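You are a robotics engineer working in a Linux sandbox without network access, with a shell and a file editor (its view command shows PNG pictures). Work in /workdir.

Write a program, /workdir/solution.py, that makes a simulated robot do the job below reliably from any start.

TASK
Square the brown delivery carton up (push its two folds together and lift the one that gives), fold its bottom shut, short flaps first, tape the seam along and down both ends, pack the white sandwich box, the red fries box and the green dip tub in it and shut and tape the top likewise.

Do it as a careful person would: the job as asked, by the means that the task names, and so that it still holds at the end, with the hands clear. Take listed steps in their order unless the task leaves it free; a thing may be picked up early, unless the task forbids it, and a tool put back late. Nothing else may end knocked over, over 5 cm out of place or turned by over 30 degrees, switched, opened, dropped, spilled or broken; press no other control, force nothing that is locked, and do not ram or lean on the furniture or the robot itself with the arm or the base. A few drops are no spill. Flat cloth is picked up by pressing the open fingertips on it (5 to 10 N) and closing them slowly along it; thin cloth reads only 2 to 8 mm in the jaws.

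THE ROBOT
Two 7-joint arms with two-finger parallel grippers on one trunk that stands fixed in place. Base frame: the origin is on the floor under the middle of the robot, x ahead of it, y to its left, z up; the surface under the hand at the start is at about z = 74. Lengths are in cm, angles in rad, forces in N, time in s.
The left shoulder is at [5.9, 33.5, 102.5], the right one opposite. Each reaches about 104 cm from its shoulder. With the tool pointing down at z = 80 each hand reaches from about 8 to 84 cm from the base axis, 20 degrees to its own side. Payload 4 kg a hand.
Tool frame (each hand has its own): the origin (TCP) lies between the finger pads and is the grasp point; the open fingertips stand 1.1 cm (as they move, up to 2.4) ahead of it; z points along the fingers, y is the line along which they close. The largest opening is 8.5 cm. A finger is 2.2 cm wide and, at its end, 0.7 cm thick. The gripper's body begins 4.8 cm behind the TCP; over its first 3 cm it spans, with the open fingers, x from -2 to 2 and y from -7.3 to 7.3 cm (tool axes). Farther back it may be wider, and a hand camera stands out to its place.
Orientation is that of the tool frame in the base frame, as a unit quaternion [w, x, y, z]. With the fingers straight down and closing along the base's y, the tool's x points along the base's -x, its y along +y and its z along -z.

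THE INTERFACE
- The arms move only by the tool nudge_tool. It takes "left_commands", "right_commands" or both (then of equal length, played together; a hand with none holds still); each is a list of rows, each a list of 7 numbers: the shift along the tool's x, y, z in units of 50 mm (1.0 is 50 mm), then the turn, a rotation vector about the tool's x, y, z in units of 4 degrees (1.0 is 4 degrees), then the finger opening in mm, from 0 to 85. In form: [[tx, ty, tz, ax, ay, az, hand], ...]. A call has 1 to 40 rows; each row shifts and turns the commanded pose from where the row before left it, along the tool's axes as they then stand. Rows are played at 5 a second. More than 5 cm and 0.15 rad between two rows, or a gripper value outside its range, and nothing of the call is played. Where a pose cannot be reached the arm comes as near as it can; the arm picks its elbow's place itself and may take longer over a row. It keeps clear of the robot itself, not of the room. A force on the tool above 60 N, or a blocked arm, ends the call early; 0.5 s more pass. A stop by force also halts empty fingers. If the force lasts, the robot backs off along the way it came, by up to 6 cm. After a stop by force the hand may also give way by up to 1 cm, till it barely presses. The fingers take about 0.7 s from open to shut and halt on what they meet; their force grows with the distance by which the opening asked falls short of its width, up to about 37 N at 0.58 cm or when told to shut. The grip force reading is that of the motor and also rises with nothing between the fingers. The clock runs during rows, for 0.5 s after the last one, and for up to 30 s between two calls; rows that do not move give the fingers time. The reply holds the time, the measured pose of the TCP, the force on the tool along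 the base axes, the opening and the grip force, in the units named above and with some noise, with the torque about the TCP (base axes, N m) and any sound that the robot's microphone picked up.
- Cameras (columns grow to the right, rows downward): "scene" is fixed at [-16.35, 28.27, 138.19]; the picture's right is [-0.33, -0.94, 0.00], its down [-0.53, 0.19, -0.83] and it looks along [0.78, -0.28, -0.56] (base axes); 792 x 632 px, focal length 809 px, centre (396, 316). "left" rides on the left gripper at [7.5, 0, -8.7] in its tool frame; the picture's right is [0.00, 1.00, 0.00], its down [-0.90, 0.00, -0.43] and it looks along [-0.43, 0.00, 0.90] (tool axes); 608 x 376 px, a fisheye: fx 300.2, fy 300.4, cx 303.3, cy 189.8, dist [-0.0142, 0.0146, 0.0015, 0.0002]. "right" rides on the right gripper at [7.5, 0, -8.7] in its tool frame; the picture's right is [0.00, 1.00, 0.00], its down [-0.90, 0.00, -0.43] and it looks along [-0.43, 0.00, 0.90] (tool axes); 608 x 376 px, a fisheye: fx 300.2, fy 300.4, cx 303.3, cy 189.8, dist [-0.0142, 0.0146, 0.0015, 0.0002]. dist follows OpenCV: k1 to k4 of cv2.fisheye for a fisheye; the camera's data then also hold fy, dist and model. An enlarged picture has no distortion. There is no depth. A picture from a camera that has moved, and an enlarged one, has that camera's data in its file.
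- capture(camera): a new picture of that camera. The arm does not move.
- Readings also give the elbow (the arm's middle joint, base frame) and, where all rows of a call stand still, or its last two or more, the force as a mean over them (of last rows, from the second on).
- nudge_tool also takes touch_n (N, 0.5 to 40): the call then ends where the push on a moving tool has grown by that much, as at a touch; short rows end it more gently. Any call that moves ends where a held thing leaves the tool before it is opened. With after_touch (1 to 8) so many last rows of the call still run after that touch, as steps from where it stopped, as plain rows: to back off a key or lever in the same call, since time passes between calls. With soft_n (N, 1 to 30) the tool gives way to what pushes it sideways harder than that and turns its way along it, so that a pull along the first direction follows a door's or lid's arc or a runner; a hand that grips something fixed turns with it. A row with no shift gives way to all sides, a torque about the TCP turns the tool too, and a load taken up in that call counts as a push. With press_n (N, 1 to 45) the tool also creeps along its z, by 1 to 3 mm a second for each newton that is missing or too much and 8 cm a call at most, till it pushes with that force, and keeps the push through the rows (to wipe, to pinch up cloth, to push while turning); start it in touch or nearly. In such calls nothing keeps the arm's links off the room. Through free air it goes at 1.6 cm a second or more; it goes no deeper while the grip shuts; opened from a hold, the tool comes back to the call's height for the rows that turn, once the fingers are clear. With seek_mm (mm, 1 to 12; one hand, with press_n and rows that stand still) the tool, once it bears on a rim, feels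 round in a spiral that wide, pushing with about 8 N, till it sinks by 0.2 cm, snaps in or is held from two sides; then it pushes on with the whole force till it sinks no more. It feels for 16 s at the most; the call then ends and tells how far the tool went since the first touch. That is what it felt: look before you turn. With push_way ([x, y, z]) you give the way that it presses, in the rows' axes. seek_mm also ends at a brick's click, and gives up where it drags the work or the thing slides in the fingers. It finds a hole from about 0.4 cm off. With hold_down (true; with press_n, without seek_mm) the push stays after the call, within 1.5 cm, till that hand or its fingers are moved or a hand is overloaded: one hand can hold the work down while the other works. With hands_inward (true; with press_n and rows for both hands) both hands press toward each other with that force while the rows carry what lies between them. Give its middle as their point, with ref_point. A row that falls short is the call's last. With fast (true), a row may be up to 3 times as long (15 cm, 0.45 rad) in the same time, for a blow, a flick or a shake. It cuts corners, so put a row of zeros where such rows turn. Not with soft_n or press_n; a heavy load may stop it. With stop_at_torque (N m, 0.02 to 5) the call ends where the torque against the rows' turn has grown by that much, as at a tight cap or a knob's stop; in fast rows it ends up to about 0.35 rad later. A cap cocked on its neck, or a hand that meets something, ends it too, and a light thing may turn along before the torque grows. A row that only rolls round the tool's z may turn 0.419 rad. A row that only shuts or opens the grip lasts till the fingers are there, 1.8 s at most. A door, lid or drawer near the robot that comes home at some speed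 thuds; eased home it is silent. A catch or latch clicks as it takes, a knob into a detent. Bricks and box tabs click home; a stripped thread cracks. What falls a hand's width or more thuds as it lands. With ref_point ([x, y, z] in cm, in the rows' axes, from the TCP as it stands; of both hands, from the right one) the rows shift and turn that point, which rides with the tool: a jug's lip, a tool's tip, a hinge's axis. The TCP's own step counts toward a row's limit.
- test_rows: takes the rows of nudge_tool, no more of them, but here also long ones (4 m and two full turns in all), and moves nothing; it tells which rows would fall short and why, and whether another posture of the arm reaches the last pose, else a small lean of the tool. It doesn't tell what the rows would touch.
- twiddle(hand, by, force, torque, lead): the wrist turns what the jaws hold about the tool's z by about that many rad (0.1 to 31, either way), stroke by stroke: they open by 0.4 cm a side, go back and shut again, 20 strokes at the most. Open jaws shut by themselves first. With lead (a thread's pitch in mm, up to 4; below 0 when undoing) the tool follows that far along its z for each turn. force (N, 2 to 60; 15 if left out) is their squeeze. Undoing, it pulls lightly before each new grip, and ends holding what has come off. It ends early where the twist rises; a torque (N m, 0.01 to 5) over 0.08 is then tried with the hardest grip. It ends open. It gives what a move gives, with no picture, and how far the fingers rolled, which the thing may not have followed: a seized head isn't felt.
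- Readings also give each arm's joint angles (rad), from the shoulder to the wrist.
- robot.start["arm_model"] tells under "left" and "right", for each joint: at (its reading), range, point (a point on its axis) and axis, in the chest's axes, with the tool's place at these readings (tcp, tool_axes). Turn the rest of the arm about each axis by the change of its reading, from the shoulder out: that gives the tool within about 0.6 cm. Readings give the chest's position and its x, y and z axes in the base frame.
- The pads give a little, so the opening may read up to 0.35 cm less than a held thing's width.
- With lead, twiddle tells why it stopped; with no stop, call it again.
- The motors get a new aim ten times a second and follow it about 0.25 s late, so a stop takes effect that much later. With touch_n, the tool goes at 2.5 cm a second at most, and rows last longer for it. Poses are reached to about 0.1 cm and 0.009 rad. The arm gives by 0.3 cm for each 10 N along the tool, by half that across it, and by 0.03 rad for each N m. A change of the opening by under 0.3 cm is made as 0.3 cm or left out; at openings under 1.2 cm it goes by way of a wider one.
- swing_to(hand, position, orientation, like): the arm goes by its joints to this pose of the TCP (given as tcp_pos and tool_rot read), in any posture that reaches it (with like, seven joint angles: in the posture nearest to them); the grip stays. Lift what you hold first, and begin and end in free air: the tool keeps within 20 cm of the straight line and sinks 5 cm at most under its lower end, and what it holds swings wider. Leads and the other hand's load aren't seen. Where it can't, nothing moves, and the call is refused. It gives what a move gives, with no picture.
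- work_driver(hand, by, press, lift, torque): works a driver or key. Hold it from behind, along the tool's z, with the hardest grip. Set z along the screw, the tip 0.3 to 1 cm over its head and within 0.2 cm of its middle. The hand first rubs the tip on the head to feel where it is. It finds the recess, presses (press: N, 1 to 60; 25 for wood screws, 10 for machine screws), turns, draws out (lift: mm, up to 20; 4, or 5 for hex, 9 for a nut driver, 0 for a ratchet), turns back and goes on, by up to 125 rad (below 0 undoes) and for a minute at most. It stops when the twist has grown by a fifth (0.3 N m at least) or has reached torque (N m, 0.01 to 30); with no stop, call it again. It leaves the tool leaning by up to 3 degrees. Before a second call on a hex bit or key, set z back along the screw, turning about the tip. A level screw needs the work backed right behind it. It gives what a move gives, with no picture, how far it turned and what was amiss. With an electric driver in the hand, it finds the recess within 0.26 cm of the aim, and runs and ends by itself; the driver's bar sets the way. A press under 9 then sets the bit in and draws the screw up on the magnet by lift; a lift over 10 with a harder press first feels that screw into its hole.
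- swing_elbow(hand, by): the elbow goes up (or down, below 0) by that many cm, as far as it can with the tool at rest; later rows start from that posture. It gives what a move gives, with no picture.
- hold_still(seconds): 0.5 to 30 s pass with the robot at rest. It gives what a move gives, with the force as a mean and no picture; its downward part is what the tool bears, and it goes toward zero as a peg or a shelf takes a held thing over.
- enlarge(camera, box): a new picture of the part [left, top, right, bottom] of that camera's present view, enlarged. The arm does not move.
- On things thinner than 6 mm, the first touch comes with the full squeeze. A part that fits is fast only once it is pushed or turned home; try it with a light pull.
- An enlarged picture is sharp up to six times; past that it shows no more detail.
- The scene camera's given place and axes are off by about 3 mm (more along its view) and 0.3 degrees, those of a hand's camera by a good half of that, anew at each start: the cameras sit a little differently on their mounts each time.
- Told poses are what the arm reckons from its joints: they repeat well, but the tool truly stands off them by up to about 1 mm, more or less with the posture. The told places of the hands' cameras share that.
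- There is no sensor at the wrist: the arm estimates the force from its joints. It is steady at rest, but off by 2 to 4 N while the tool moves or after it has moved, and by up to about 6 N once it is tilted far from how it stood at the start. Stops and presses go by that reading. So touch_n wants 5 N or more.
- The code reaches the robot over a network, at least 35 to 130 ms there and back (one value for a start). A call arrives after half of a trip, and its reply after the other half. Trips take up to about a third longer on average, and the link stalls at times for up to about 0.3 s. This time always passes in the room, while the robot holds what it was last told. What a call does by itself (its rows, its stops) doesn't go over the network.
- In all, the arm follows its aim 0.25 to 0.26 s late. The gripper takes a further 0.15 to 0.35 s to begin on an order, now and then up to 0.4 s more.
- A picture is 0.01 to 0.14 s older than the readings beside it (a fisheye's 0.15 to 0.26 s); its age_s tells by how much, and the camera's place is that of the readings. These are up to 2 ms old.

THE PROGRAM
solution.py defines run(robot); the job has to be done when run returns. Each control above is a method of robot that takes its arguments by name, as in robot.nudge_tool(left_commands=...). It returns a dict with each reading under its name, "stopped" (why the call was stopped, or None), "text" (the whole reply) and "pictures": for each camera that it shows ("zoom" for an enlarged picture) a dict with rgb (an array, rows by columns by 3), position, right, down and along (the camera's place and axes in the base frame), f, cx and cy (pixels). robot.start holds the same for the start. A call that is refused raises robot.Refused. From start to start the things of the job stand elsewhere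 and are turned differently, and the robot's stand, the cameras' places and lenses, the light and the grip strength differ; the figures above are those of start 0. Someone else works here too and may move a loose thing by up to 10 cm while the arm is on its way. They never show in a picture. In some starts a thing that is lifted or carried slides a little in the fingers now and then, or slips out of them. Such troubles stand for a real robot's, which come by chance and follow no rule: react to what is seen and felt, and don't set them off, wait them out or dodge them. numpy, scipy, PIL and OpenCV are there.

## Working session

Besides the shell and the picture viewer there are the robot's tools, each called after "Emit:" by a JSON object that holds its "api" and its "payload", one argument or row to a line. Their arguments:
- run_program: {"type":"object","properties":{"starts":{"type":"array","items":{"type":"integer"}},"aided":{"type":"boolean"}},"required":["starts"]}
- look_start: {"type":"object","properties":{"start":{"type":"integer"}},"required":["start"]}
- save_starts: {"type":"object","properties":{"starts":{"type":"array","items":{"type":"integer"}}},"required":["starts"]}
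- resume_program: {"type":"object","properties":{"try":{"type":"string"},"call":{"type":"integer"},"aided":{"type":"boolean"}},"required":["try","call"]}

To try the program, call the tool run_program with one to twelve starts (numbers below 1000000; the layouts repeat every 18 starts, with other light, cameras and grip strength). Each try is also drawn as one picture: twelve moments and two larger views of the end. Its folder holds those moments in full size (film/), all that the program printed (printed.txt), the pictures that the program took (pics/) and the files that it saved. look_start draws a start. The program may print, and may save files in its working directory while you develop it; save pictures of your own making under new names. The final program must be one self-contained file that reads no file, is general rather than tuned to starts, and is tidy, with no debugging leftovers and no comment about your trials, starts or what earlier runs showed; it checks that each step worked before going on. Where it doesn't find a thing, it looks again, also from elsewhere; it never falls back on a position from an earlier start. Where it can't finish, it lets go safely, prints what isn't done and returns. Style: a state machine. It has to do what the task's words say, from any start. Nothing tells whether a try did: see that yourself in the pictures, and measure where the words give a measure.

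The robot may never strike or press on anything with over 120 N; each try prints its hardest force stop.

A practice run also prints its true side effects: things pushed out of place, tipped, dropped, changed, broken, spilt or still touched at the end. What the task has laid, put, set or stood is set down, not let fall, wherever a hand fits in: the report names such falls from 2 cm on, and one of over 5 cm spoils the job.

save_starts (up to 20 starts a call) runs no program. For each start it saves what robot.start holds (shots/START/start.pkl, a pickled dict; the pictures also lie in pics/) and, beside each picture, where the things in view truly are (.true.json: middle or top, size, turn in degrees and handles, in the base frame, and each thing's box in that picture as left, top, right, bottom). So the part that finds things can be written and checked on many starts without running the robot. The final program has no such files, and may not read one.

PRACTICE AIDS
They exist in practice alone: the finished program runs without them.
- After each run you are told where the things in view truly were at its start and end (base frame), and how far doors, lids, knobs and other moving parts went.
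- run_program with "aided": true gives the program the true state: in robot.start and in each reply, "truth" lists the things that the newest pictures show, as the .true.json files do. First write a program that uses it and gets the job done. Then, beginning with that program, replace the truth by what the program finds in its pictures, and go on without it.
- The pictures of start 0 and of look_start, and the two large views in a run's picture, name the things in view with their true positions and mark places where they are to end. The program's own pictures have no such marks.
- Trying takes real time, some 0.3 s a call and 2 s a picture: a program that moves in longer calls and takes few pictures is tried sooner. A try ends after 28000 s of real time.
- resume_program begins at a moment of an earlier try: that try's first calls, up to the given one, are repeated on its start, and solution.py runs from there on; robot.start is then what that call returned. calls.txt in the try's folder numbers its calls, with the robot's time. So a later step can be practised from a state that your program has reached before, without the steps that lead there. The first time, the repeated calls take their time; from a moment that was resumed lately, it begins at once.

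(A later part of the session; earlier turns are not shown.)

```bash
cd /workdir && cat src/50_job.py
```

```text
# --------------------------------------------------------------------------------------------- job

class Job:
    """The state machine. Each state does one step, checks it and returns the next state."""

    ATTEMPTS = 4

    def __init__(self, robot):
        self.robot = robot
        self.arms = Arms(robot, self.clearance)
        self.eyes = Eyes(robot, self.arms)
        self.box, self.shape = None, Shape(LYING, shear=FLAT)
        self.bench = self.work = self.gun = self.gun_home = None
        self.food, self.taped = {}, set()
        self.setbacks = Counter()

    def run(self):
        state = self.survey
        while state:
            try:
                state = state()
            except (Trouble, self.robot.Refused) as trouble:
                print(f'{state.__name__}: {trouble}')
                state = self.recover(state)

    def recover(self, state):
        """Get clear of everything; then try the step again, or give up."""
        step = state.__name__, self.shape.turns, len(self.food)
        self.setbacks[step] += 1
        try:
            self.back_off()
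        except (Trouble, self.robot.Refused) as trouble:
            print(f'back_off: {trouble}')
        if state == self.give_up:
            return None
        if self.setbacks[step] >= self.ATTEMPTS:
            return self.give_up
        if state in (self.tape, self.return_gun, self.inspect) and not self.arms.carrying['right']:
            return self.fetch_gun
        return state

    # ------------------------------------------------------------------------------------- helpers

    @property
    def deck(self):
        return MIDDLE[self.shape.turns] + 5.3

    def clearance(self, points):
        """How far points are from the carton, from the leaflet and from what lies low on the table."""
        if not self.bench:
            return points[:, 2] - TABLE - 27
        corners = np.vstack(carton_model(self.shape)['brown'])
        beyond = np.abs(self.box.local(points) - (corners.max(0) + corners.min(0)) / 2) - np.ptp(corners, axis=0) / 2
        carton = np.linalg.norm(excess(beyond), axis=1) + np.minimum(beyond.max(1), 0)
        return np.minimum.reduce([carton, self.bench.leaflet(points), points[:, 2] - TABLE - 5])

    def lead(self, **order):
        """Arms.move with the ways given in the carton's axes."""
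        for hand in set(HANDS) & set(order):
            order[hand] = [self.box @ pose for pose in listed(order[hand])]
        return self.arms.move(**order)

    def rise(self, *hands, height):
        """Lift hands that are lower to that height over the table."""
        aims = {hand: self.arms.aim[hand] for hand in hands if self.arms.aim[hand].p[2] < TABLE + height}
        if aims:
            self.arms.move(**{hand: [within_reach(hand, aim.moved(share * (TABLE + height - aim.p[2]) * Z), REACH - 1)
                                     for share in (0.5, 1)] for hand, aim in aims.items()})

    def back_off(self):
        arms = self.arms
        arms.settle(*HANDS)
        for hand in HANDS:
            if not arms.carrying[hand]:
                arms.set_fingers(hand, min(85, 10 * arms.width(hand) + 10))
                arms.shift(step=1, **{hand: -2.5 * arms.aim[hand].R[:, 2] + Z})
        self.rise('left', height=self.deck + 14)
        self.rise('right', height=self.deck + (28 if arms.carrying['right'] == GUN else 14))

    def close_in(self, name, place, find, ways, near=2.0):
        """Go to the start of the ways that suit a thing's place and look, till it is seen in that place."""
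        for attempt in range(6):
            hovering = {hand: [within_reach(hand, way[0], REACH), *way[1:]] for hand, way in ways(place).items()}
            self.arms.travel(**hovering)
            seen = find(place)
            if seen and place.gap(seen)[0] < near and place.gap(seen)[1] < 4 * near:
                return seen
            place = seen or self.look_around(name, place, find, list(hovering))
            if name == CARTON:
                self.box = place
        raise Trouble(f'the {name} does not stay in one place')

    def look_around(self, name, place, find, hands):
        """Look for a thing again from higher up and from other sides."""
        for offset in (vec(-8, 0, 0), vec(-4, 9, 0), vec(-4, -9, 0)):
            self.arms.travel(**{hand: overlooking(hand, place.p + offset, len(hands)) for hand in hands})
            seen = find(place)
            if seen:
                return seen
        raise Trouble(f'the {name} is not to be seen')

    def find_carton(self, near=2.0, **ways):
        """Go to the start of ways given in the carton's axes and see where it stands."""
        self.box = self.close_in(CARTON, self.box, lambda guess: self.eyes.carton(guess, self.shape),
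                                 lambda box: {hand: [box @ pose for pose in listed(way)] for hand, way in ways.items()}, near)

    def watch(self):
        """Turn both hands' cameras on the carton."""
        self.arms.travel(**{hand: within_reach(hand, self.box @ watching(hand, self.deck)) for hand in HANDS})

    def looks_like(self, *shapes):
        """Take on the likeliest of the shapes and tell if it is the first."""
        self.shape, self.box = self.eyes.likeliest(self.box, shapes)
        return self.shape == shapes[0]

    # ------------------------------------------------------------------------- finding and squaring

    def survey(self):
        found = self.eyes.survey()
        for place in (vec(55, 15, 0), vec(62, -15, 0), vec(70, -35, 0), None):
            missing = [name for name in (CARTON, GUN, *SIZE) if name not in found]
            if not missing:
                break
            if place is None:
                raise Trouble('not found: ' + ', '.join(missing))
            self.arms.travel(**{hand: overlooking(hand, place, 2) for hand in HANDS})
            found = {**found, **self.eyes.survey()}
        self.box, self.gun = found.pop(CARTON), found.pop(GUN)
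        self.food = {name: found[name] for name in SIZE}
        self.bench = Bench(self.box, self.eyes.table_edge(self.box), self.food)
        return self.square

    def square(self):
        """Push the folds together, lift the right one, and work the creases till the walls stay square."""
        arms = self.arms
        self.looks_like(*(Shape(LYING, shear) for shear in (FLAT, 15, 30, 45, 60, 75, 90)))
        start = self.shape.shear

        def plan(flat):
            shift = self.bench.squaring_shift(flat) * excess(1 - start / 60)
            return shift, *fold_posture(flat), least_tilt(flat, lambda tilt: at_right_wall(80, tilt).moved(vec(shift + 1, 0, 2)), REACH)

        def folds(angle, gap=0.0):
            c, s = cos_sin(angle)
            slid = shift * np.clip((angle - 25) / 65, 0, 1)
            push = np.interp(angle, [FLAT, 15, 30, 50, 90], [0.6, 1.2, 0.9, 0.3, 0])
            return (at_fold(-1, slid - 11.8 - gap, np.interp(angle, [FLAT, 40, 90], [0.42, 0.45, 0.9]),
                            np.interp(angle, [FLAT, 15, 40, 90], [12, 14, 16, 32])),
                    at_fold(1, slid + 12 + 17 * c - push + 1.3 * gap, 0.32 + 17 * s,
                            np.interp(angle, [15, 90], [lean, 16]), np.interp(angle, [30, 90], [tilt, wall_tilt])))

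        shift, lean, tilt, wall_tilt = plan(self.box)
        left, right = folds(start, 1.5)
        self.find_carton(left=[left.moved(10 * Z), left, at_left_wall(135).moved(shift * X)],
                         right=[right.moved(10 * Z), right, folds(90)[1]])
        shift, lean, tilt, wall_tilt = plan(self.box)
        left, right = folds(start, 1.5)
        self.lead(step=2, hold=1, left=[left.moved(2.5 * Z), left], right=[right.moved(2.5 * Z), right])
        left, right = folds(start)
        self.lead(step=0.3, left=left, right=right)
        for angles in ((15, 20), (25, 30), (35, 40), (45, 50), range(55, 91, 5)):
            way = [folds(angle) for angle in angles if angle > start]
            if way:
                self.lead(step=0.7, left=[pair[0] for pair in way], right=[pair[1] for pair in way])
                if arms.squeeze(self.box) > 32:
                    raise Trouble('the folds do not give')
        self.box, self.shape = self.box.moved(shift * self.box.R[:, 0]), Shape(LYING)
        self.lead(step=0.6, right=[at_right_wall(90, wall_tilt).moved(vec(1, 0, z)) for z in (1.5, 0)])
        angles = range(90, 136, 5)
        self.lead(step=0.8, left=[at_left_wall(a) for a in angles], right=[at_right_wall(a, wall_tilt) for a in angles])
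        arms.wait(10)
        self.lead(step=1, right=[at_right_wall(angle, wall_tilt) for angle in range(130, 79, -10)])
        self.lead(step=1.5, right=[at_right_wall(80, wall_tilt).moved(vec(1, 0, z)) for z in (0, 3)])
        self.watch()
        if not self.looks_like(*(Shape(LYING, shear) for shear in (90, 60, 30, FLAT))):
            raise Trouble('the carton does not stay square')
        self.work = self.bench.work_place(BOTTOM_UP, self.food)
        return self.turn

    # ------------------------------------------------------------------------------------- turning

    def turn(self):
        """Give the carton a quarter turn away from the robot, on its way to the work place."""
        before = self.shape
        self.carry(self.box.toward(self.work, 0.5) if before.turns == BOTTOM_UP else self.work, 90)
        if not self.looks_like(Shape(before.turns + 1), before):
            raise Trouble('the carton has not turned')
        return {BOTTOM_UP: self.fold_short, ON_ITS_SIDE: self.turn, UPRIGHT: self.pack}[self.shape.turns]

    def carry(self, goal, angle):
        """Take the carton between both hands and set it down at the goal, turned by 0 or 90 degrees."""
        turns = self.shape.turns
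        heights = MIDDLE[turns], MIDDLE[turns + angle // 90]
        offset = {ON_ITS_SIDE: -2 * Y, UPRIGHT: 2 * Z}.get(turns, 0 * Z)

        def hands(box, *stages):
            """Both ways through stages of share of the way, lift and gap."""
            tilts = [least_tilt(place, lambda tilt: pivot((height + 4) * Z, tilt, 3)) for place, height in zip((box, goal), heights)]
            ways = {'left': [], 'right': []}
            for share, lift, gap in stages:
                c, s = cos_sin(share * angle)
                middle = (heights[0] * c + heights[1] * s + lift) * Z + rot(X, -share * angle) @ offset
                place = box.toward(goal, share)
                ways['left'].append(place @ turner(middle, 15 + angle * (0.5 - share), gap))
                ways['right'].append(place @ pivot(middle, tilts[0] + share * (tilts[1] - tilts[0]), gap))
            return ways

        def go(*stages, **order):
            self.arms.move(**hands(self.box, *stages), **order)

        aloft = [(share, 1.2 if angle else 2, -0.5) for share in np.linspace(0, 1, 13)]
        self.box = self.close_in(CARTON, self.box, lambda guess: self.eyes.carton(guess, self.shape),
                                 lambda box: hands(box, (0, 4, 5), *aloft[::3], (1, 4, 5)))
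        go((0, 0, 2), step=2)
        go((0, 0, -0.5), step=0.4, hold=3)
        if self.arms.spread(self.box) < 0.2:
            go((0, 0, 4), step=1)
            raise Trouble('the hands do not feel the carton')
        go(*aloft, step=1, turn=4)
        go((1, 0.1, -0.5), step=0.3, hold=2)
        go((1, 0.1, 1), step=0.4)
        go((1, 0.1, 4), (1, 4, 5), step=2, hold=1)
        self.box = goal

    def put_right(self):
        """Carry the carton back to the work place if it has left it. Tells whether it had."""
        distance, angle = self.box.gap(self.work)
        if distance > 4 or angle > 12:
            self.carry(self.work, 0)
            return True
        return False

    # ------------------------------------------------------------------------------------- folding

    def fold_short(self):
        """Press both short flaps in past level, so that they stay nearly flat."""
        deck, deepest = self.deck, 130 if self.shape.turns == BOTTOM_UP else 120

        def flaps(angles, shift=0 * X):
            return {hand: [at_short_flap(SIDE[hand], deck, angle).moved(shift * vec(SIDE[hand], 1, 1)) for angle in angles]
                    for hand in HANDS}

        hovers = flaps([-20], vec(2, 0, 5))
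        self.find_carton(**{hand: hovers[hand] + way for hand, way in flaps([0, 60, deepest]).items()})
        if self.put_right():
            return self.fold_short
        self.lead(step=2, **flaps([-20]))
        self.lead(step=1, **flaps(range(-10, deepest + 1, 10)))
        self.arms.wait(10)
        self.lead(step=1.2, **flaps(range(deepest - 10, 49, -10)))
        self.lead(step=2, **{hand: way + hovers[hand] for hand, way in flaps([20], 2 * Z).items()})
        self.watch()
        if not self.looks_like(self.shape._replace(short=77), self.shape._replace(short=20)):
            raise Trouble('the short flaps do not stay down')
        return self.fold_long

    def fold_long(self):
        """Crease the next long flap over the short ones, which the right hand holds down for the first."""
        arms, deck = self.arms, self.deck
        side, name = (-1, 'near') if self.shape.near < 30 else (1, 'far')
        rest = getattr(self.shape, name)

        def flap(angles, grip=0, back=0.0):
            return [at_long_flap(side, deck, angle, grip, back) for angle in angles]

        holder = [on_short_flaps(deck, height) for height in (12, 3, -1.5)] if side < 0 else watching('right', deck)
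        self.find_carton(left=flap([rest], 40, 7) + flap([rest, 75]), right=holder)
        if self.put_right():
            return self.fold_long
        self.lead(step=2, left=flap([rest], 40, 7) + flap([rest], 40))
        arms.set_fingers('left', 0)
        if not 0.1 < arms.width('left') < 0.9:
            raise Trouble(f'the fingers missed the {name} flap')
        if side < 0:
            self.lead(step=1.5, hold=2, right=holder)
        self.lead(left=flap(range(rest + 5, 46, 5)))
        if side < 0:
            self.lead(step=2, right=[holder[0], holder[0].moved(12 * X)])
        self.lead(left=flap(range(50, 76, 5)))
        arms.wait(8)
        self.lead(left=flap(range(70, 39, -5)))
        arms.set_fingers('left', 30)
        self.lead(hold=1, left=flap([40], 40, 7))
        if not self.looks_like(self.shape._replace(**{name: 38}), self.shape._replace(**{name: 5})):
            raise Trouble(f'the {name} flap has sprung back')
        return self.fold_long if self.shape.far < 30 else self.fetch_gun

    # -------------------------------------------------------------------------------------- taping

    def fetch_gun(self):
        arms = self.arms

        def way(gun):
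            skew = gun_skew(gun)
            grip = (gun @ gun_grip(skew)).opened(55 + 0.6 * abs(skew))
            return {'right': [grip.moved(height * Z) for height in (7, 4, 0)]}

        self.gun = self.close_in(GUN, self.gun, self.eyes.gun, way)
        self.gun_home = self.gun_home or self.gun
        arms.move(step=2, hold=1, right=way(self.gun)['right'][1:])
        arms.set_fingers('right', 0)
        if abs(arms.width('right') - HANDLE) > 0.25:
            arms.set_fingers('right', 70)
            raise Trouble('the fingers missed the handle')
        arms.carrying['right'], arms.held['right'] = GUN, gun_grip()
        arms.shift(step=0.7, right=2 * Z)
        self.rise('right', height=12)
        return self.return_gun if self.shape.turns in self.taped else self.tape

    def roller(self, *way):
        """The tool's poses for places of the gun's roller, given by x, height over the carton's top and lean."""
        return [taping(x, self.deck + z, lean) @ self.arms.held['right'] for x, z, lean in way]

    def tape(self):
        """Hold the long flaps shut and roll the tape up the right end, along the seam and down the left end."""
        arms, deck = self.arms, self.deck
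        self.find_carton(left=[on_long_flaps(deck, 12), on_long_flaps(deck, 0), beside_seam(deck, 0)],
                         right=self.roller((22, 1, -15), (12.5, -TAIL, -32), (11, 1, 8), (-12.4, 1, 30), (-12.7, -TAIL, 58)))
        self.lead(step=2, left=[on_long_flaps(deck, 12), on_long_flaps(deck, 7)])
        self.lead(step=1, left=on_long_flaps(deck, 0))
        self.lead(step=0.4, hold=3, left=on_long_flaps(deck, -2.2))
        wall = self.stick_tape()
        corner = [(wall, -1.5, -30), (wall, 0.2, -18), (wall - 0.1, 1.0, -5), (wall - 1, 1.05, 6)]
        self.lead(step=0.5, turn=5, right=self.roller(*corner))
        height = self.roll_on(0.85, (10, 8), (7, 8), (3, 8))
        self.lead(step=0.7, left=on_long_flaps(deck, 2, 85))
        self.lead(left=[on_long_flaps(deck, 3, 0).moved(-3 * X), beside_seam(deck, 3)])
        self.lead(step=0.5, hold=3, left=[beside_seam(deck, 0), beside_seam(deck, -1.5)])
        height = self.roll_on(height, (-1, 12), (-6, 20), (-10.5, 28))
        self.cut_tape(-12.7 + (wall - 12.5) / 2, height)
        self.lead(step=1, left=beside_seam(deck, 4))
        self.shape = Shape(self.shape.turns, short=90, near=90, far=90)
        self.lead(left=beside_seam(deck, 8).moved(-10 * X))
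        self.taped.add(self.shape.turns)
        return self.return_gun

    def stick_tape(self):
        """Press the roller on the right end, harder and harder, till tape comes off. Tells the roller's x."""
        arms, across = self.arms, self.box.R[:, 0]
        self.lead(step=1.5, hold=2, right=self.roller((19, -TAIL, -32), (14.9, -TAIL, -32)))
        free = arms.lag('right')
        for wall in np.arange(14, 11, -0.3):
            self.lead(step=0.5, hold=2, right=self.roller((wall, -TAIL, -32)))
            if (arms.lag('right') - free) @ across > 0.3 or arms.width('right') > HANDLE + 0.1:
                self.lead(step=0.5, hold=2, right=self.roller((wall, 2.5 - TAIL, -32)))
                if 'rip' in arms.heard:
                    return wall
                self.lead(step=1, right=self.roller((wall + 2, 2.5 - TAIL, -32), (wall + 2, -TAIL, -32)))
        raise Trouble('the tape does not stick')

    def roll_on(self, height, *stations):
        """Roll along the seam through stations of x and lean, keeping a light press. Tells the roller's height."""
        for x, lean in stations:
            self.lead(step=0.8, hold=2, right=self.roller((x, height, lean)))
            press = self.arms.lag('right')[2] + 2 * excess(self.arms.width('right') - HANDLE - 0.1)
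            height += np.clip(0.8 * (press - 0.35), -0.4, 0.8)
        return height

    def cut_tape(self, wall, height):
        """Roll down the left end and bring the blade onto the tape."""
        corner = [(-12.4 + (wall + 12.4) * s, height * c, 30 + 0.31 * a) for a in (0, 30, 60, 90) for c, s in [cos_sin(a)]]
        self.lead(step=0.5, hold=2, right=self.roller(*corner, (wall, -TAIL, 58)))
        for lean in (48, 41, 36, 31):
            self.lead(turn=2, hold=2, right=self.roller((wall, -TAIL, lean)))
            if 'snap' in self.arms.heard:
                break
        self.lead(step=0.7, right=self.roller((-16.5, -TAIL, lean)))
        self.lead(right=self.roller((-17, 4, 24), (20, 5, 0)))

    def return_gun(self):
        arms = self.arms
        grip = gun_rest(self.gun_home) @ arms.held['right']
        arms.travel(right=[within_reach('right', grip.moved(10 * Z), REACH), grip])
        arms.move(step=1.5, right=grip.moved(2 * Z))
        arms.move(step=0.4, hold=2, right=grip)
        arms.carrying['right'] = None
        arms.set_fingers('right', 50)
        arms.move(step=1.5, hold=1, right=[grip.moved(3 * Z), within_reach('right', grip.moved(7 * Z), REACH)])
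        self.gun = self.eyes.gun(grip @ arms.held['right'].inverse())
        if not self.gun:
            self.gun = self.gun_home
            raise Trouble('the tape gun is not lying in its place')
        return self.inspect

    def inspect(self):
        """See that the flaps are shut and that the tape runs along the seam and down both ends."""
        self.watch()
        shut = self.looks_like(self.shape, Shape(self.shape.turns, short=77, near=38, far=38))
        if not shut or not self.eyes.taped(self.box, self.deck):
            self.taped.remove(self.shape.turns)
            raise Trouble('the tape does not cover the seam and both ends')
        if self.shape.turns == UPRIGHT:
            return self.finish
        far = any(not choose_grip('right', name, place, self.box, True) for name, place in self.food.items())
        self.work = self.bench.work_place(UPRIGHT, self.food, far)
        return self.turn

    # ------------------------------------------------------------------------------------- packing

    def pack(self):
        """Put the next piece of food in; the left hand passes on what the right cannot reach."""
        arms, name = self.arms, next(iter(self.food))
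        lowered, final = STOWAGE[name]

        def stowed(x, height, held=None):
            return Pose(vec(x, 0, FLOOR + height), rot(Z, 0 if name == TUB else 90)) @ (held or arms.held['right'])

        if not arms.carrying['right']:
            self.put_right()
            if arms.carrying['left'] or not choose_grip('right', name, self.food[name], self.box, True):
                self.pass_on(name)
            self.park('left')
            self.pick('right', name)
        self.find_carton(right=[stowed(lowered, 21), stowed(lowered, 0)])
        self.lead(step=1.5, right=[stowed(lowered, 21), stowed(lowered, 1)])
        self.lead(step=0.4, hold=2, right=[stowed(lowered, 0.4), stowed(final, 0.4), stowed(final, 0)])
        self.release('right')
        self.lead(step=2, hold=1, right=stowed(final, 21))
        if not self.eyes.inside(name, self.box):
            raise Trouble(f'the {name} is not in the carton')
        del self.food[name]
        return self.pack if self.food else self.fold_short

    def park(self, hand):
        self.arms.travel(**{hand: parked(hand)})

    def pass_on(self, name):
        arms = self.arms
        if not arms.carrying['left']:
            arms.travel(right=within_reach('right', self.box @ watching('right', self.deck)))
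            self.pick('left', name, 8)
        spot = self.bench.spot(self.box)
        turns = range(0, 360, 15) if name == TUB else (0, 180)
        spot = min((spot @ Pose(0 * X, rot(Z, turn)) for turn in turns),
                   key=lambda place: awkwardness('left', place @ arms.held['left'], self.box))
        tool = spot @ arms.held['left']
        arms.travel(left=[tool.moved(8 * Z), tool])
        arms.move(step=1.5, left=tool.moved(1 * Z))
        arms.move(step=0.3, hold=2, left=tool)
        self.release('left')
        arms.shift(step=2, left=8 * Z)
        self.food[name] = spot

    def pick(self, hand, name, lift=22):
        arms = self.arms

        def grip(place):
            choice = choose_grip(hand, name, place, self.box, hand == 'right')
            if not choice:
                self.food[name] = place
                raise Trouble(f'the {hand} hand does not reach the {name}')
            return choice

        def way(place):
            turned, held = grip(place)
            return {hand: [(turned @ held).moved(height * Z).opened(78) for height in (8, 0)]}

        self.food[name] = self.close_in(name, self.food[name], lambda guess: self.eyes.food(name, guess), way)
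        turned, held = grip(self.food[name])
        tool = turned @ held
        arms.travel(**{hand: [tool.moved(5 * Z), tool]})
        arms.move(step=1.5, hold=1, **{hand: tool})
        arms.set_fingers(hand, 10 * SIZE[name][1] / abs(held.R[1, 1]) - 5)
        if arms.reading[hand + '_finger_force'] < 8:
            arms.set_fingers(hand, 78)
            raise Trouble(f'the fingers missed the {name}')
        arms.carrying[hand], arms.held[hand] = name, held
        arms.shift(step=0.7, **{hand: 2 * Z})
        self.rise(hand, height=tool.p[2] - TABLE + lift)

    def release(self, hand):
        self.arms.carrying[hand] = None
        self.arms.set_fingers(hand, 10 * self.arms.width(hand) + 8)

    # -------------------------------------------------------------------------------------- ending

    def finish(self):
        self.arms.travel(**{hand: parked(hand) for hand in HANDS})
        print('The carton is packed and taped.')

    def give_up(self):
        """Set down what the hands hold and tell what is left to do."""
        steps = {'squaring the carton': self.work, 'taping its bottom': BOTTOM_UP in self.taped,
                 'packing it': self.bench and not self.food, 'taping its top': UPRIGHT in self.taped}
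        print('Not done: ' + (', '.join(step for step, done in steps.items() if not done) or 'tidying up'))


def run(robot):
    Job(robot).run()
```

```bash
cd /workdir && cat dev/hook.py; cat dev/v0.py; cat dry.sh vt.sh; ls dev runs
```

```text
# ======================================================================================== dev hook
import json, pickle, sys, time, traceback
np.set_printoptions(precision=2, suppress=True, linewidth=200)
LOGF = open('log.txt', 'w')
def log(*a):
    print(*a, file=LOGF); LOGF.flush()
_print = print
def f3(v, n=1): return '(' + ' '.join(f'{x:.{n}f}' for x in v) + ')'
TN = {SANDWICH: 'white sandwich box', FRIES: 'red fries box', TUB: 'green dip tub', GUN: 'red tape gun'}

class Tap:
    """wraps the robot: logs each call, keeps the truth"""
    def __init__(s, robot):
        s.r = robot; s.start = robot.start; s.Refused = robot.Refused; s.truth = {}; s.n = 0; s.job = None; s.fresh = set(); s.inhand = {}
        s.take(robot.start); s.last = robot.start
    def take(s, r):
        if 'left_tcp_pos' in r: s.fresh = set()
        for t in r.get('truth', []) or []:
            k = t['name'].replace('brown delivery carton', 'C'); s.truth[k] = t; s.fresh.add(k)
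        if 'left_tcp_pos' in r: s.last = r
    def where(s):
        f = sys._getframe(2); out = []
        while f:
            if isinstance(f.f_locals.get('self'), Job) and f.f_code.co_name not in ('lead', 'go', 'run', '<lambda>'):
                out.append(f'{f.f_code.co_name}:{f.f_lineno - JOB0}')
            f = f.f_back
        return '<'.join(out[:2])
    def brief(s):
        o = ''
        for k, t in s.truth.items():
            if 'now' in t and abs(t['now']) > 1.5 and 'back wall' not in k and 'right wall' not in k:
                if 'bottom' in k and s.job and s.job.shape.turns > 1 and abs(t['now'] - 90) < 2: continue
                o += f" {''.join(w[0] if w != 'back' else 'K' for w in k.split()[1:])}={t['now']:.0f}"
        tb = true_box(s)
        if tb and s.job and s.job.box:
            o += f" d{f3(s.job.box.local(tb.p)[:2])} {wrap(tb.yaw - s.job.box.yaw):.0f} t{s.truth['C'].get('tilt')}"
        if s.job:
            for h, thing in s.job.arms.carrying.items():
                if thing and TN[thing] in s.fresh:
                    w, x, y, z = s.last[h + '_tool_rot']; P = Pose(np.array(s.last[h + '_tcp_pos']), Rotation.from_quat([x, y, z, w]).as_matrix())
                    o += f" in{f3(P.local(np.array(s.truth[TN[thing]]['centre'])))}"
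        return o
    def slide(s):
        for h, thing in s.job.arms.carrying.items() if s.job else ():
            if not thing: s.inhand.pop(h, None)
            elif TN[thing] in s.fresh:
                w, x, y, z = s.last[h + '_tool_rot']; P = Pose(np.array(s.last[h + '_tcp_pos']), Rotation.from_quat([x, y, z, w]).as_matrix())
                now = P.local(np.array(s.truth[TN[thing]]['centre'])); was = s.inhand.get(h)
                if was is None or np.linalg.norm(now - was) > .4:
                    s.inhand[h] = now
                    if was is not None: log(f'   SLIDE {thing} {f3(was)} -> {f3(now)}')
                    if STUB: record(s.job.eyes, 'hand', {h: s.capture(camera=h)['pictures'][h]}, name=thing, inhand=now)
    def __getattr__(s, name):
        def call(**kw):
            s.n += 1
            try: r = getattr(s.r, name)(**kw)
            except s.Refused as e:
                log(f'[{s.n}] {s.where()} REFUSED {name} {e}'); s.n -= 1; raise
            s.take(r)
            if name in ('capture', 'enlarge', 'test_rows'): return r
            o = f"[{s.n}] {r['time_s']:.0f}s {s.where()}" + ('' if name == 'nudge_tool' else ' ' + name)
            B = s.job.box if s.job and s.job.box else Pose(vec(0, 0, 0), np.eye(3))
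            for h in HANDS:
                if h + '_commands' in kw or kw.get('hand') == h:
                    p = np.array(r[h + '_tcp_pos']); aim = s.job.arms.aim[h]
                    o += f" |{h[0]} p{f3(B.local(p))} e{f3((p - aim.p) @ B.R)} F{f3(np.array(r[h + '_ft_force']) @ B.R, 0)}"
                    if r[h + '_width'] > .05: o += f" w{r[h + '_width']:.2f}/{r[h + '_finger_force']:.0f}"
                    o += ' q' + f3(r[h + '_joint angles'])
                    if kw.get('like'): o += ' like' + f3(np.array(r[h + '_joint angles']) - kw['like'])
            if r.get('stopped'): o += ' STOP ' + str(r['stopped'])[:150]
            extra = [l[:150] for l in r['text'].split('\n') if not l.startswith(('time_s', 'left_', 'right_', 'chest', 'left joints', 'right joints', 'stop'))]
            b = s.brief()
            log(o + (' ' + str(extra) if extra else '') + (' =>' + b if b != getattr(s, 'lastb', None) else '')); s.lastb = b
            s.slide()
            return r
        return call

def true_box(tap):
    t = tap.truth
    if 'C' not in t: return None
    c = t['C']
    if 'C left wall' in t and 'C right wall' in t and t['C left wall']['now'] > 70 and c['tilt'] > 20:
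        l, r = np.array(t['C left wall']['centre']), np.array(t['C right wall']['centre'])
        yaw = heading(r - l); 
        if c['tilt'] > 80 and c['tilt'] < 100 and abs(wrap(c['yaw'] - yaw, 180)) < 8: yaw += wrap(c['yaw'] - yaw, 180)
        return Pose.on_table(*((l + r) / 2)[:2], yaw)
    return Pose.on_table(*c['centre'][:2], c['yaw'])
def true_shape(tap):
    t = tap.truth; c = t['C']
    lw = t['C left wall']['now'] if 'C left wall' in t else 2
    z = c['centre'][2] - TABLE
    turns = LYING if z < 2.5 else UPRIGHT if z < 8 else BOTTOM_UP if z < 15.5 else ON_ITS_SIDE
    end = 'bottom' if turns == BOTTOM_UP else 'top'
    g = lambda n: t.get(f'C {n} {end} flap', {}).get('now', 0)
    near, far = ('front', 'back') if turns == BOTTOM_UP else ('back', 'front')
    return Shape(turns, lw, min(g('left'), g('right')), g(near), g(far))
def true_thing(tap, name):
    t = tap.truth.get(TN[name])
    if not t: return None
    if name == GUN:
        return Pose.on_table(*t['centre'][:2], t['yaw'], GUN_HEIGHT) @ Pose(vec(3.65, .9, 0), np.eye(3))
    return Pose.on_table(*t['centre'][:2], t['yaw'], t['foot_top_z'][0] - TABLE)

RECORDS = []
def record(eyes, kind, pics, **kw):
    tap = eyes.robot; out = {}
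    for cam, p in pics.items():
        out[cam] = {k: v for k, v in p.items() if k != 'rgb'}
        out[cam]['png'] = cv2.imencode('.png', np.ascontiguousarray(p['rgb']), [cv2.IMWRITE_PNG_COMPRESSION, 1])[1]
    plain = lambda v: ('Pose', v.p, v.R) if isinstance(v, Pose) else ('Shape', *v) if isinstance(v, Shape) else [plain(x) for x in v] if isinstance(v, (list, tuple)) else v
    rec = dict(kind=kind, n=tap.n, where=tap.where(), pics=out, truth=dict(tap.truth), fresh=set(tap.fresh), carrying=dict(eyes.arms.carrying), held=plain([eyes.arms.held[h] for h in HANDS]),
               reading={k: v for k, v in tap.last.items() if k not in ('pictures', 'truth')}, **{k: plain(v) for k, v in kw.items()})
    pickle.dump(rec, open(f'look_{tap.n:04d}_{kind}.pkl', 'wb'))

RealEyes = Eyes
_best_fit = best_fit; AG = []
def best_fit(*a):
    r = _best_fit(*a); AG.append(r[1]); return r
class CamTap:
    def __init__(s, tap): s.tap = tap; s.pics = {}
    def capture(s, camera):
        r = s.tap.capture(camera=camera); s.pics[camera] = r['pictures'][camera]; return r
    def __getattr__(s, n): return getattr(s.tap, n)
class TruthEyes(RealEyes):
    """real vision, checked against the truth; with STUB the truth is used"""
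    def __init__(s, robot, arms):
        RealEyes.__init__(s, CamTap(robot), arms)
    def both(s, kind, real, truth, period=360, **kw):
        AG.clear(); t0 = time.process_time()
        try: seen = real()
        except Exception:
            if not STUB: raise
            log(traceback.format_exc()); seen = None
        record(s, kind, {c: s.robot.pics[c] for c in s.views}, **kw)
        t = truth() if s.robot.truth else None
        o = f'   see {kind} {kw.get("name", "")}'
        if isinstance(seen, Pose): o += f' {f3(seen.p[:2])} {seen.yaw:.0f}' + (f' err{f3(t.local(seen.p)[:2])} {wrap(seen.yaw - t.yaw, period):.1f}' if t else '')
        else: o += f' {tuple(seen) if isinstance(seen, Shape) else seen}' + (' WRONG ' + str(t) if t and seen != t else '')
        log(o, f3(AG[-1], 2) if AG else '', f'{time.process_time() - t0:.1f}s')
        return t if STUB and t else seen
    def survey(s):
        out = RealEyes.survey(s); record(s, 'survey', s.robot.pics)
        log('   survey', {k: (f3(v.p[:2]), round(v.yaw)) for k, v in out.items()})
        if STUB:
            out.update({n: true_thing(s.robot, n) for n in SIZE}); out[CARTON] = true_box(s.robot)
            out.setdefault(GUN, Pose.on_table(95, -25, 45, 3))
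        return out
    def carton(s, guess, shape):
        return s.both('carton', lambda: RealEyes.carton(s, guess, shape), lambda: true_box(s.robot), guess=guess, shape=shape)
    def likeliest(s, box, shapes):
        def truth():
            t = true_shape(s.robot)
            return min(shapes, key=lambda x: 1000 * abs(x.turns - t.turns) + sum(abs(a - b) for a, b in zip(x[1:], t[1:])))
        got = []
        def real():
            got.extend(RealEyes.likeliest(s, box, shapes)); return got[0]
        shape = s.both('likeliest', real, truth, guess=box, shapes=list(shapes))
        return shape, true_box(s.robot) if STUB else got[1]
    def taped(s, box, deck):
        return s.both('taped', lambda: RealEyes.taped(s, box, deck), lambda: True, guess=box, deck=deck)
    def gun(s, guess):
        return s.both('gun', lambda: RealEyes.gun(s, guess), lambda: true_thing(s.robot, GUN) if TN[GUN] in s.robot.fresh else None, guess=guess)
    def food(s, name, guess):
        def truth():
            g = true_thing(s.robot, name)
            return g._replace(R=guess.R) if name == TUB else g @ Pose(0 * X, rot(Z, 180)) if abs(wrap(g.yaw - guess.yaw)) > 90 else g
        return s.both('food', lambda: RealEyes.food(s, name, guess), truth, 180, guess=guess, name=name)
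    def inside(s, name, box):
        s.look(); r = s.both('inside', lambda: RealEyes.inside(s, name, box), lambda: True, guess=box, name=name)
        for n in SIZE:
            t = s.robot.truth.get(TN[n])
            if t: log('   inside', n, f3(true_box(s.robot).local(np.array(t['centre']))), f"{wrap(t['yaw'] - box.yaw, 180):.0f}", t['tilt'], TN[n] in s.robot.fresh)
        return r

JOB0 = Job.__init__.__code__.co_firstlineno - 8
def run(robot):
    global print, Eyes
    tap = Tap(robot)
    def print(*a, **k):
        _print(*a, **k)
        if not k: log('!!', *a)
    Eyes = TruthEyes
    if 'arm_model' not in robot.start: tap.start = {**tap.hold_still(seconds=0.5), 'arm_model': ARM_MODEL}
    job = Job(tap); tap.job = job
    try:
        if RESUME: resume(job, tap)
        else: job.run()
    except Exception:
        log(traceback.format_exc()); raise
import pickle,json,time,sys,glob
from PIL import Image
np.set_printoptions(precision=2,suppress=True,linewidth=200)
L=json.load(open('dev/layouts.json'))
TN = {SANDWICH: 'white sandwich box', FRIES: 'red fries box', TUB: 'green dip tub', GUN: 'red tape gun', CARTON:'brown delivery carton'}
class R: pass
ST0=pickle.load(open("shots/0/start.pkl","rb"))
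def arms_of(reading,carrying=None):
    r=R(); r.start={**ST0,**reading}; a=Arms(r,None)
    if carrying:
        a.carrying=carrying
        for h,t in carrying.items():
            if t: a.held[h]=gun_grip() if t==GUN else food_grip(t,36 if t==TUB else 5)
    return a
def overlay(v,colour,items=(),raw=False):
    im=v.rgb.copy()
    if not raw:
        m=v.maps[colour]; im[m>.5]=(im[m>.5]*.5+np.array([255,0,255])*.5).astype(np.uint8); z=np.abs(m)<.01; im[z]=(im[z]*.6+np.array([0,0,255])*.4).astype(np.uint8)
    for model,pose,col in items:
        for solids in model.values():
            cv2.drawContours(im,cv2.findContours(v.outline(solids,pose),cv2.RETR_LIST,cv2.CHAIN_APPROX_NONE)[0],-1,col,1)
    return im
def sheet(ims,cols,w,name='tmp/m.png',labels=None):
    h=int(w*.66); W=np.zeros((h*((len(ims)+cols-1)//cols),w*cols,3),np.uint8)
    for k,im in enumerate(ims):
        s=min(w/im.shape[1],h/im.shape[0]); im=cv2.resize(im,None,fx=s,fy=s,interpolation=cv2.INTER_AREA)[:h,:w]
        if labels: cv2.putText(im,str(labels[k]),(3,16),0,.55,(255,255,0),1)
        W[h*(k//cols):h*(k//cols)+im.shape[0],w*(k%cols):w*(k%cols)+im.shape[1]]=im
    Image.fromarray(W).save(name)
def start_views(s):
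    st=pickle.load(open(f'shots/{s}/start.pkl','rb')); a=arms_of(st)
    return [View(st['pictures'][c],a) for c in ('scene','left','right')]

def unplain(v):
    if isinstance(v,tuple) and v and isinstance(v[0],str) and v[0]=='Pose': return Pose(v[1],v[2])
    if isinstance(v,tuple) and v and isinstance(v[0],str) and v[0]=='Shape': return Shape(*v[1:])
    if isinstance(v,list): return [unplain(x) for x in v]
    return v
def load(f):
    r=pickle.load(open(f,'rb'))
    for k in ('guess','shape','shapes','held'):
        if k in r: r[k]=unplain(r[k])
    for p in r['pics'].values(): p['rgb']=cv2.imdecode(p['png'],1)
    return r
class Rb:
    def __init__(s,pics): s.pics=pics
    def capture(s,camera): return {'pictures':s.pics}
def eyes_of(r):
    a=arms_of(r['reading'],r['carrying'])
    if r.get('held'):
        for h,v in zip(HANDS,r['held']):
            if v: a.held[h]=v
    return Eyes(Rb(r['pics']),a)
#!/bin/bash
cd /workdir; cat src/*.py > tmp/t_dry$$.py; echo 'import os' >> tmp/t_dry$$.py; cat dev/v0.py dev/dry.py >> tmp/t_dry$$.py; OMP_NUM_THREADS=1 python3 tmp/t_dry$$.py "$@"; rm tmp/t_dry$$.py
#!/bin/bash
cd /workdir; n=$1; shift; cat src/10_geometry.py src/20_arms.py src/3*.py src/40_poses.py dev/v0.py dev/$n.py > tmp/t_$n.py; python3 tmp/t_$n.py "$@"
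dev:
dry.py
ed.py
edges.json
exp1.py
exp10.py
exp11.py
exp12.py
exp13.py
exp14.py
exp15.py
exp16.py
exp2.py
exp3.py
exp4.py
exp5.py
exp6.py
exp7.py
exp8.py
exp9.py
hook.py
k1.py
k10.py
k2.py
k3.py
k4.py
k5.py
k6.py
k7.py
k8.py
k9.py
layouts.json
lib.py
p1.py
util.py
v0.py
v1.py
v2.py
v3.py
v4.py
v5.py

runs:
002_start4
003_start4
004_start4
005_start12
005_start14
006_start14
007_start12
008_start12
008_start5
009_start12
009_start14
010_start12
011_start12
012_start12
013_start12
014_start12
015_start12
016_start12
017_start12
018_start12
019_start12
020_start12
021_start12
022_start12
023_start0
023_start12
023_start4
024_start1
024_start10
024_start12
024_start15
024_start17
024_start2
024_start4
024_start5
024_start7
```

```bash
cd /workdir && for s in 1 2 4 5 7 10 12 15 17; do echo "== $s"; grep -E "REFUSED|!!|SLIDE|WRONG" runs/024_start$s/log.txt | cut -c1-200 | head -24; done
```

```text
== 1
   see food sandwich box None WRONG Pose(p=array([80.8,  1.9, 75.2]), R=array([[-1., -0.,  0.],
   see food sandwich box None WRONG Pose(p=array([56.4,  0.7, 74. ]), R=array([[ 0.93, -0.37,  0.  ],
!! The carton is packed and taped.
== 2
!! fetch_gun: an arm was stopped: stopped in row 4 (right hand): the arm was blocked; the commanded pose is now the measured one
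   SLIDE tape gun (-3.2 1.8 4.1) -> (21.4 15.2 -9.1)
   see gun  None WRONG Pose(p=array([ 71.14, -28.34,  77.  ]), R=array([[ 0.22, -0.97,  0.  ],
   SLIDE tape gun (21.4 15.2 -9.1) -> (1.3 1.8 9.2)
   see gun  None WRONG Pose(p=array([ 71.14, -28.34,  77.  ]), R=array([[ 0.22, -0.97,  0.  ],
   SLIDE tape gun (1.3 1.8 9.2) -> (-4.8 3.2 3.8)
   SLIDE tape gun (-4.8 3.2 3.8) -> (-4.7 6.3 5.2)
!! fetch_gun: the tape gun slipped out of the fingers
   see gun  None WRONG Pose(p=array([ 66.59, -26.11,  77.  ]), R=array([[ 0.05, -1.  ,  0.  ],
!! fetch_gun: the fingers missed the handle
!! fetch_gun: the tape gun is not to be seen
!! Not done: taping its bottom, packing it, taping its top
== 4
   see food sandwich box None WRONG Pose(p=array([53.7, 12.1, 75.2]), R=array([[ 0.53,  0.85,  0.  ],
[252] close_in:84<find_carton:104 REFUSED swing_to it found no way there; nothing moved
!! pack: it found no way there; nothing moved
[255] close_in:84<find_carton:104 REFUSED swing_to it found no way there; nothing moved
!! pack: it found no way there; nothing moved
[258] close_in:84<find_carton:104 REFUSED swing_to it found no way there; nothing moved
!! pack: it found no way there; nothing moved
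[261] close_in:84<find_carton:104 REFUSED swing_to it found no way there; nothing moved
!! pack: it found no way there; nothing moved
!! Not done: packing it, taping its top
== 5
[106] close_in:84<find_carton:104 REFUSED swing_to it found no way there; nothing moved
!! tape: it found no way there; nothing moved
   see food sandwich box None WRONG Pose(p=array([47.6,  7.3, 75.2]), R=array([[-0.37,  0.93,  0.  ],
!! The carton is packed and taped.
== 7
[47] close_in:84<find_carton:104 REFUSED swing_to it found no way there; nothing moved
!! fold_short: it found no way there; nothing moved
[159] return_gun:373 REFUSED swing_to it found no way there; nothing moved
!! return_gun: it found no way there; nothing moved
[163] return_gun:373 REFUSED swing_to it found no way there; nothing moved
!! return_gun: it found no way there; nothing moved
[166] return_gun:373 REFUSED swing_to it found no way there; nothing moved
!! return_gun: it found no way there; nothing moved
[169] return_gun:373 REFUSED swing_to it found no way there; nothing moved
!! return_gun: it found no way there; nothing moved
!! Not done: packing it, taping its top
== 10
!! tape: the tape gun slipped out of the fingers
   SLIDE tape gun (-3.6 1.8 4.0) -> (-3.2 1.6 4.1)
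   see food sandwich box None WRONG Pose(p=array([58.1, 19.7, 75.2]), R=array([[-0.22,  0.97,  0.  ],
   SLIDE tape gun (-3.9 1.8 4.1) -> (1.4 -2.6 11.8)
!! fetch_gun: the tape gun slipped out of the fingers
!! The carton is packed and taped.
== 12
[124] close_in:84<find_carton:104 REFUSED swing_to it found no way there; nothing moved
!! tape: it found no way there; nothing moved
   SLIDE tape gun (-3.9 1.7 4.1) -> (-3.1 3.0 3.5)
   SLIDE tape gun (-3.1 3.0 3.5) -> (-5.1 1.7 2.8)
[160] return_gun:373 REFUSED swing_to it found no way there; nothing moved
!! return_gun: it found no way there; nothing moved
[164] return_gun:373 REFUSED swing_to it found no way there; nothing moved
!! return_gun: it found no way there; nothing moved
   SLIDE tape gun (-5.1 1.7 2.8) -> (-4.7 1.7 3.9)
   see food sandwich box None WRONG Pose(p=array([62.7, 17.5, 75.2]), R=array([[ 0.34, -0.94,  0.  ],
   SLIDE tape gun (-3.9 1.7 4.2) -> (-3.1 3.0 3.8)
   SLIDE tape gun (-3.1 3.0 3.8) -> (-2.9 3.3 3.5)
   SLIDE tape gun (-2.9 3.3 3.5) -> (-4.7 1.7 2.7)
   SLIDE tape gun (-4.7 1.7 2.7) -> (-4.3 1.7 3.9)
!! The carton is packed and taped.
== 15
[108] close_in:84<find_carton:104 REFUSED swing_to it found no way there; nothing moved
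!! tape: it found no way there; nothing moved
   SLIDE tape gun (-3.9 1.7 4.1) -> (-3.3 3.0 3.5)
   SLIDE tape gun (-3.3 3.0 3.5) -> (-4.9 1.6 2.2)
[144] return_gun:373 REFUSED swing_to it found no way there; nothing moved
!! return_gun: it found no way there; nothing moved
[148] return_gun:373 REFUSED swing_to it found no way there; nothing moved
!! return_gun: it found no way there; nothing moved
[150] return_gun:373 REFUSED swing_to it found no way there; nothing moved
!! return_gun: it found no way there; nothing moved
[152] return_gun:373 REFUSED swing_to it found no way there; nothing moved
!! return_gun: it found no way there; nothing moved
!! Not done: packing it, taping its top
== 17
!! fetch_gun: an arm was stopped: stopped in row 4 (right hand): the arm was blocked; the commanded pose is now the measured one
   SLIDE tape gun (-3.9 1.8 4.2) -> (15.5 2.4 -3.0)
   see gun  None WRONG Pose(p=array([ 83.9, -42.3,  77. ]), R=array([[ 0.63, -0.78,  0.  ],
   SLIDE tape gun (15.5 2.4 -3.0) -> (0.9 1.9 8.9)
   see gun  None WRONG Pose(p=array([ 83.9, -42.3,  77. ]), R=array([[ 0.63, -0.78,  0.  ],
   SLIDE tape gun (0.9 1.9 8.9) -> (-3.9 1.9 4.1)
   see food sandwich box None WRONG Pose(p=array([38.7, 21.7, 75.2]), R=array([[ 0.74, -0.67,  0.  ],
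   SLIDE tape gun (-4.0 1.8 4.1) -> (-3.9 1.7 4.5)
   SLIDE tape gun (-3.9 1.7 4.5) -> (-3.4 1.8 4.8)
!! The carton is packed and taped.
```

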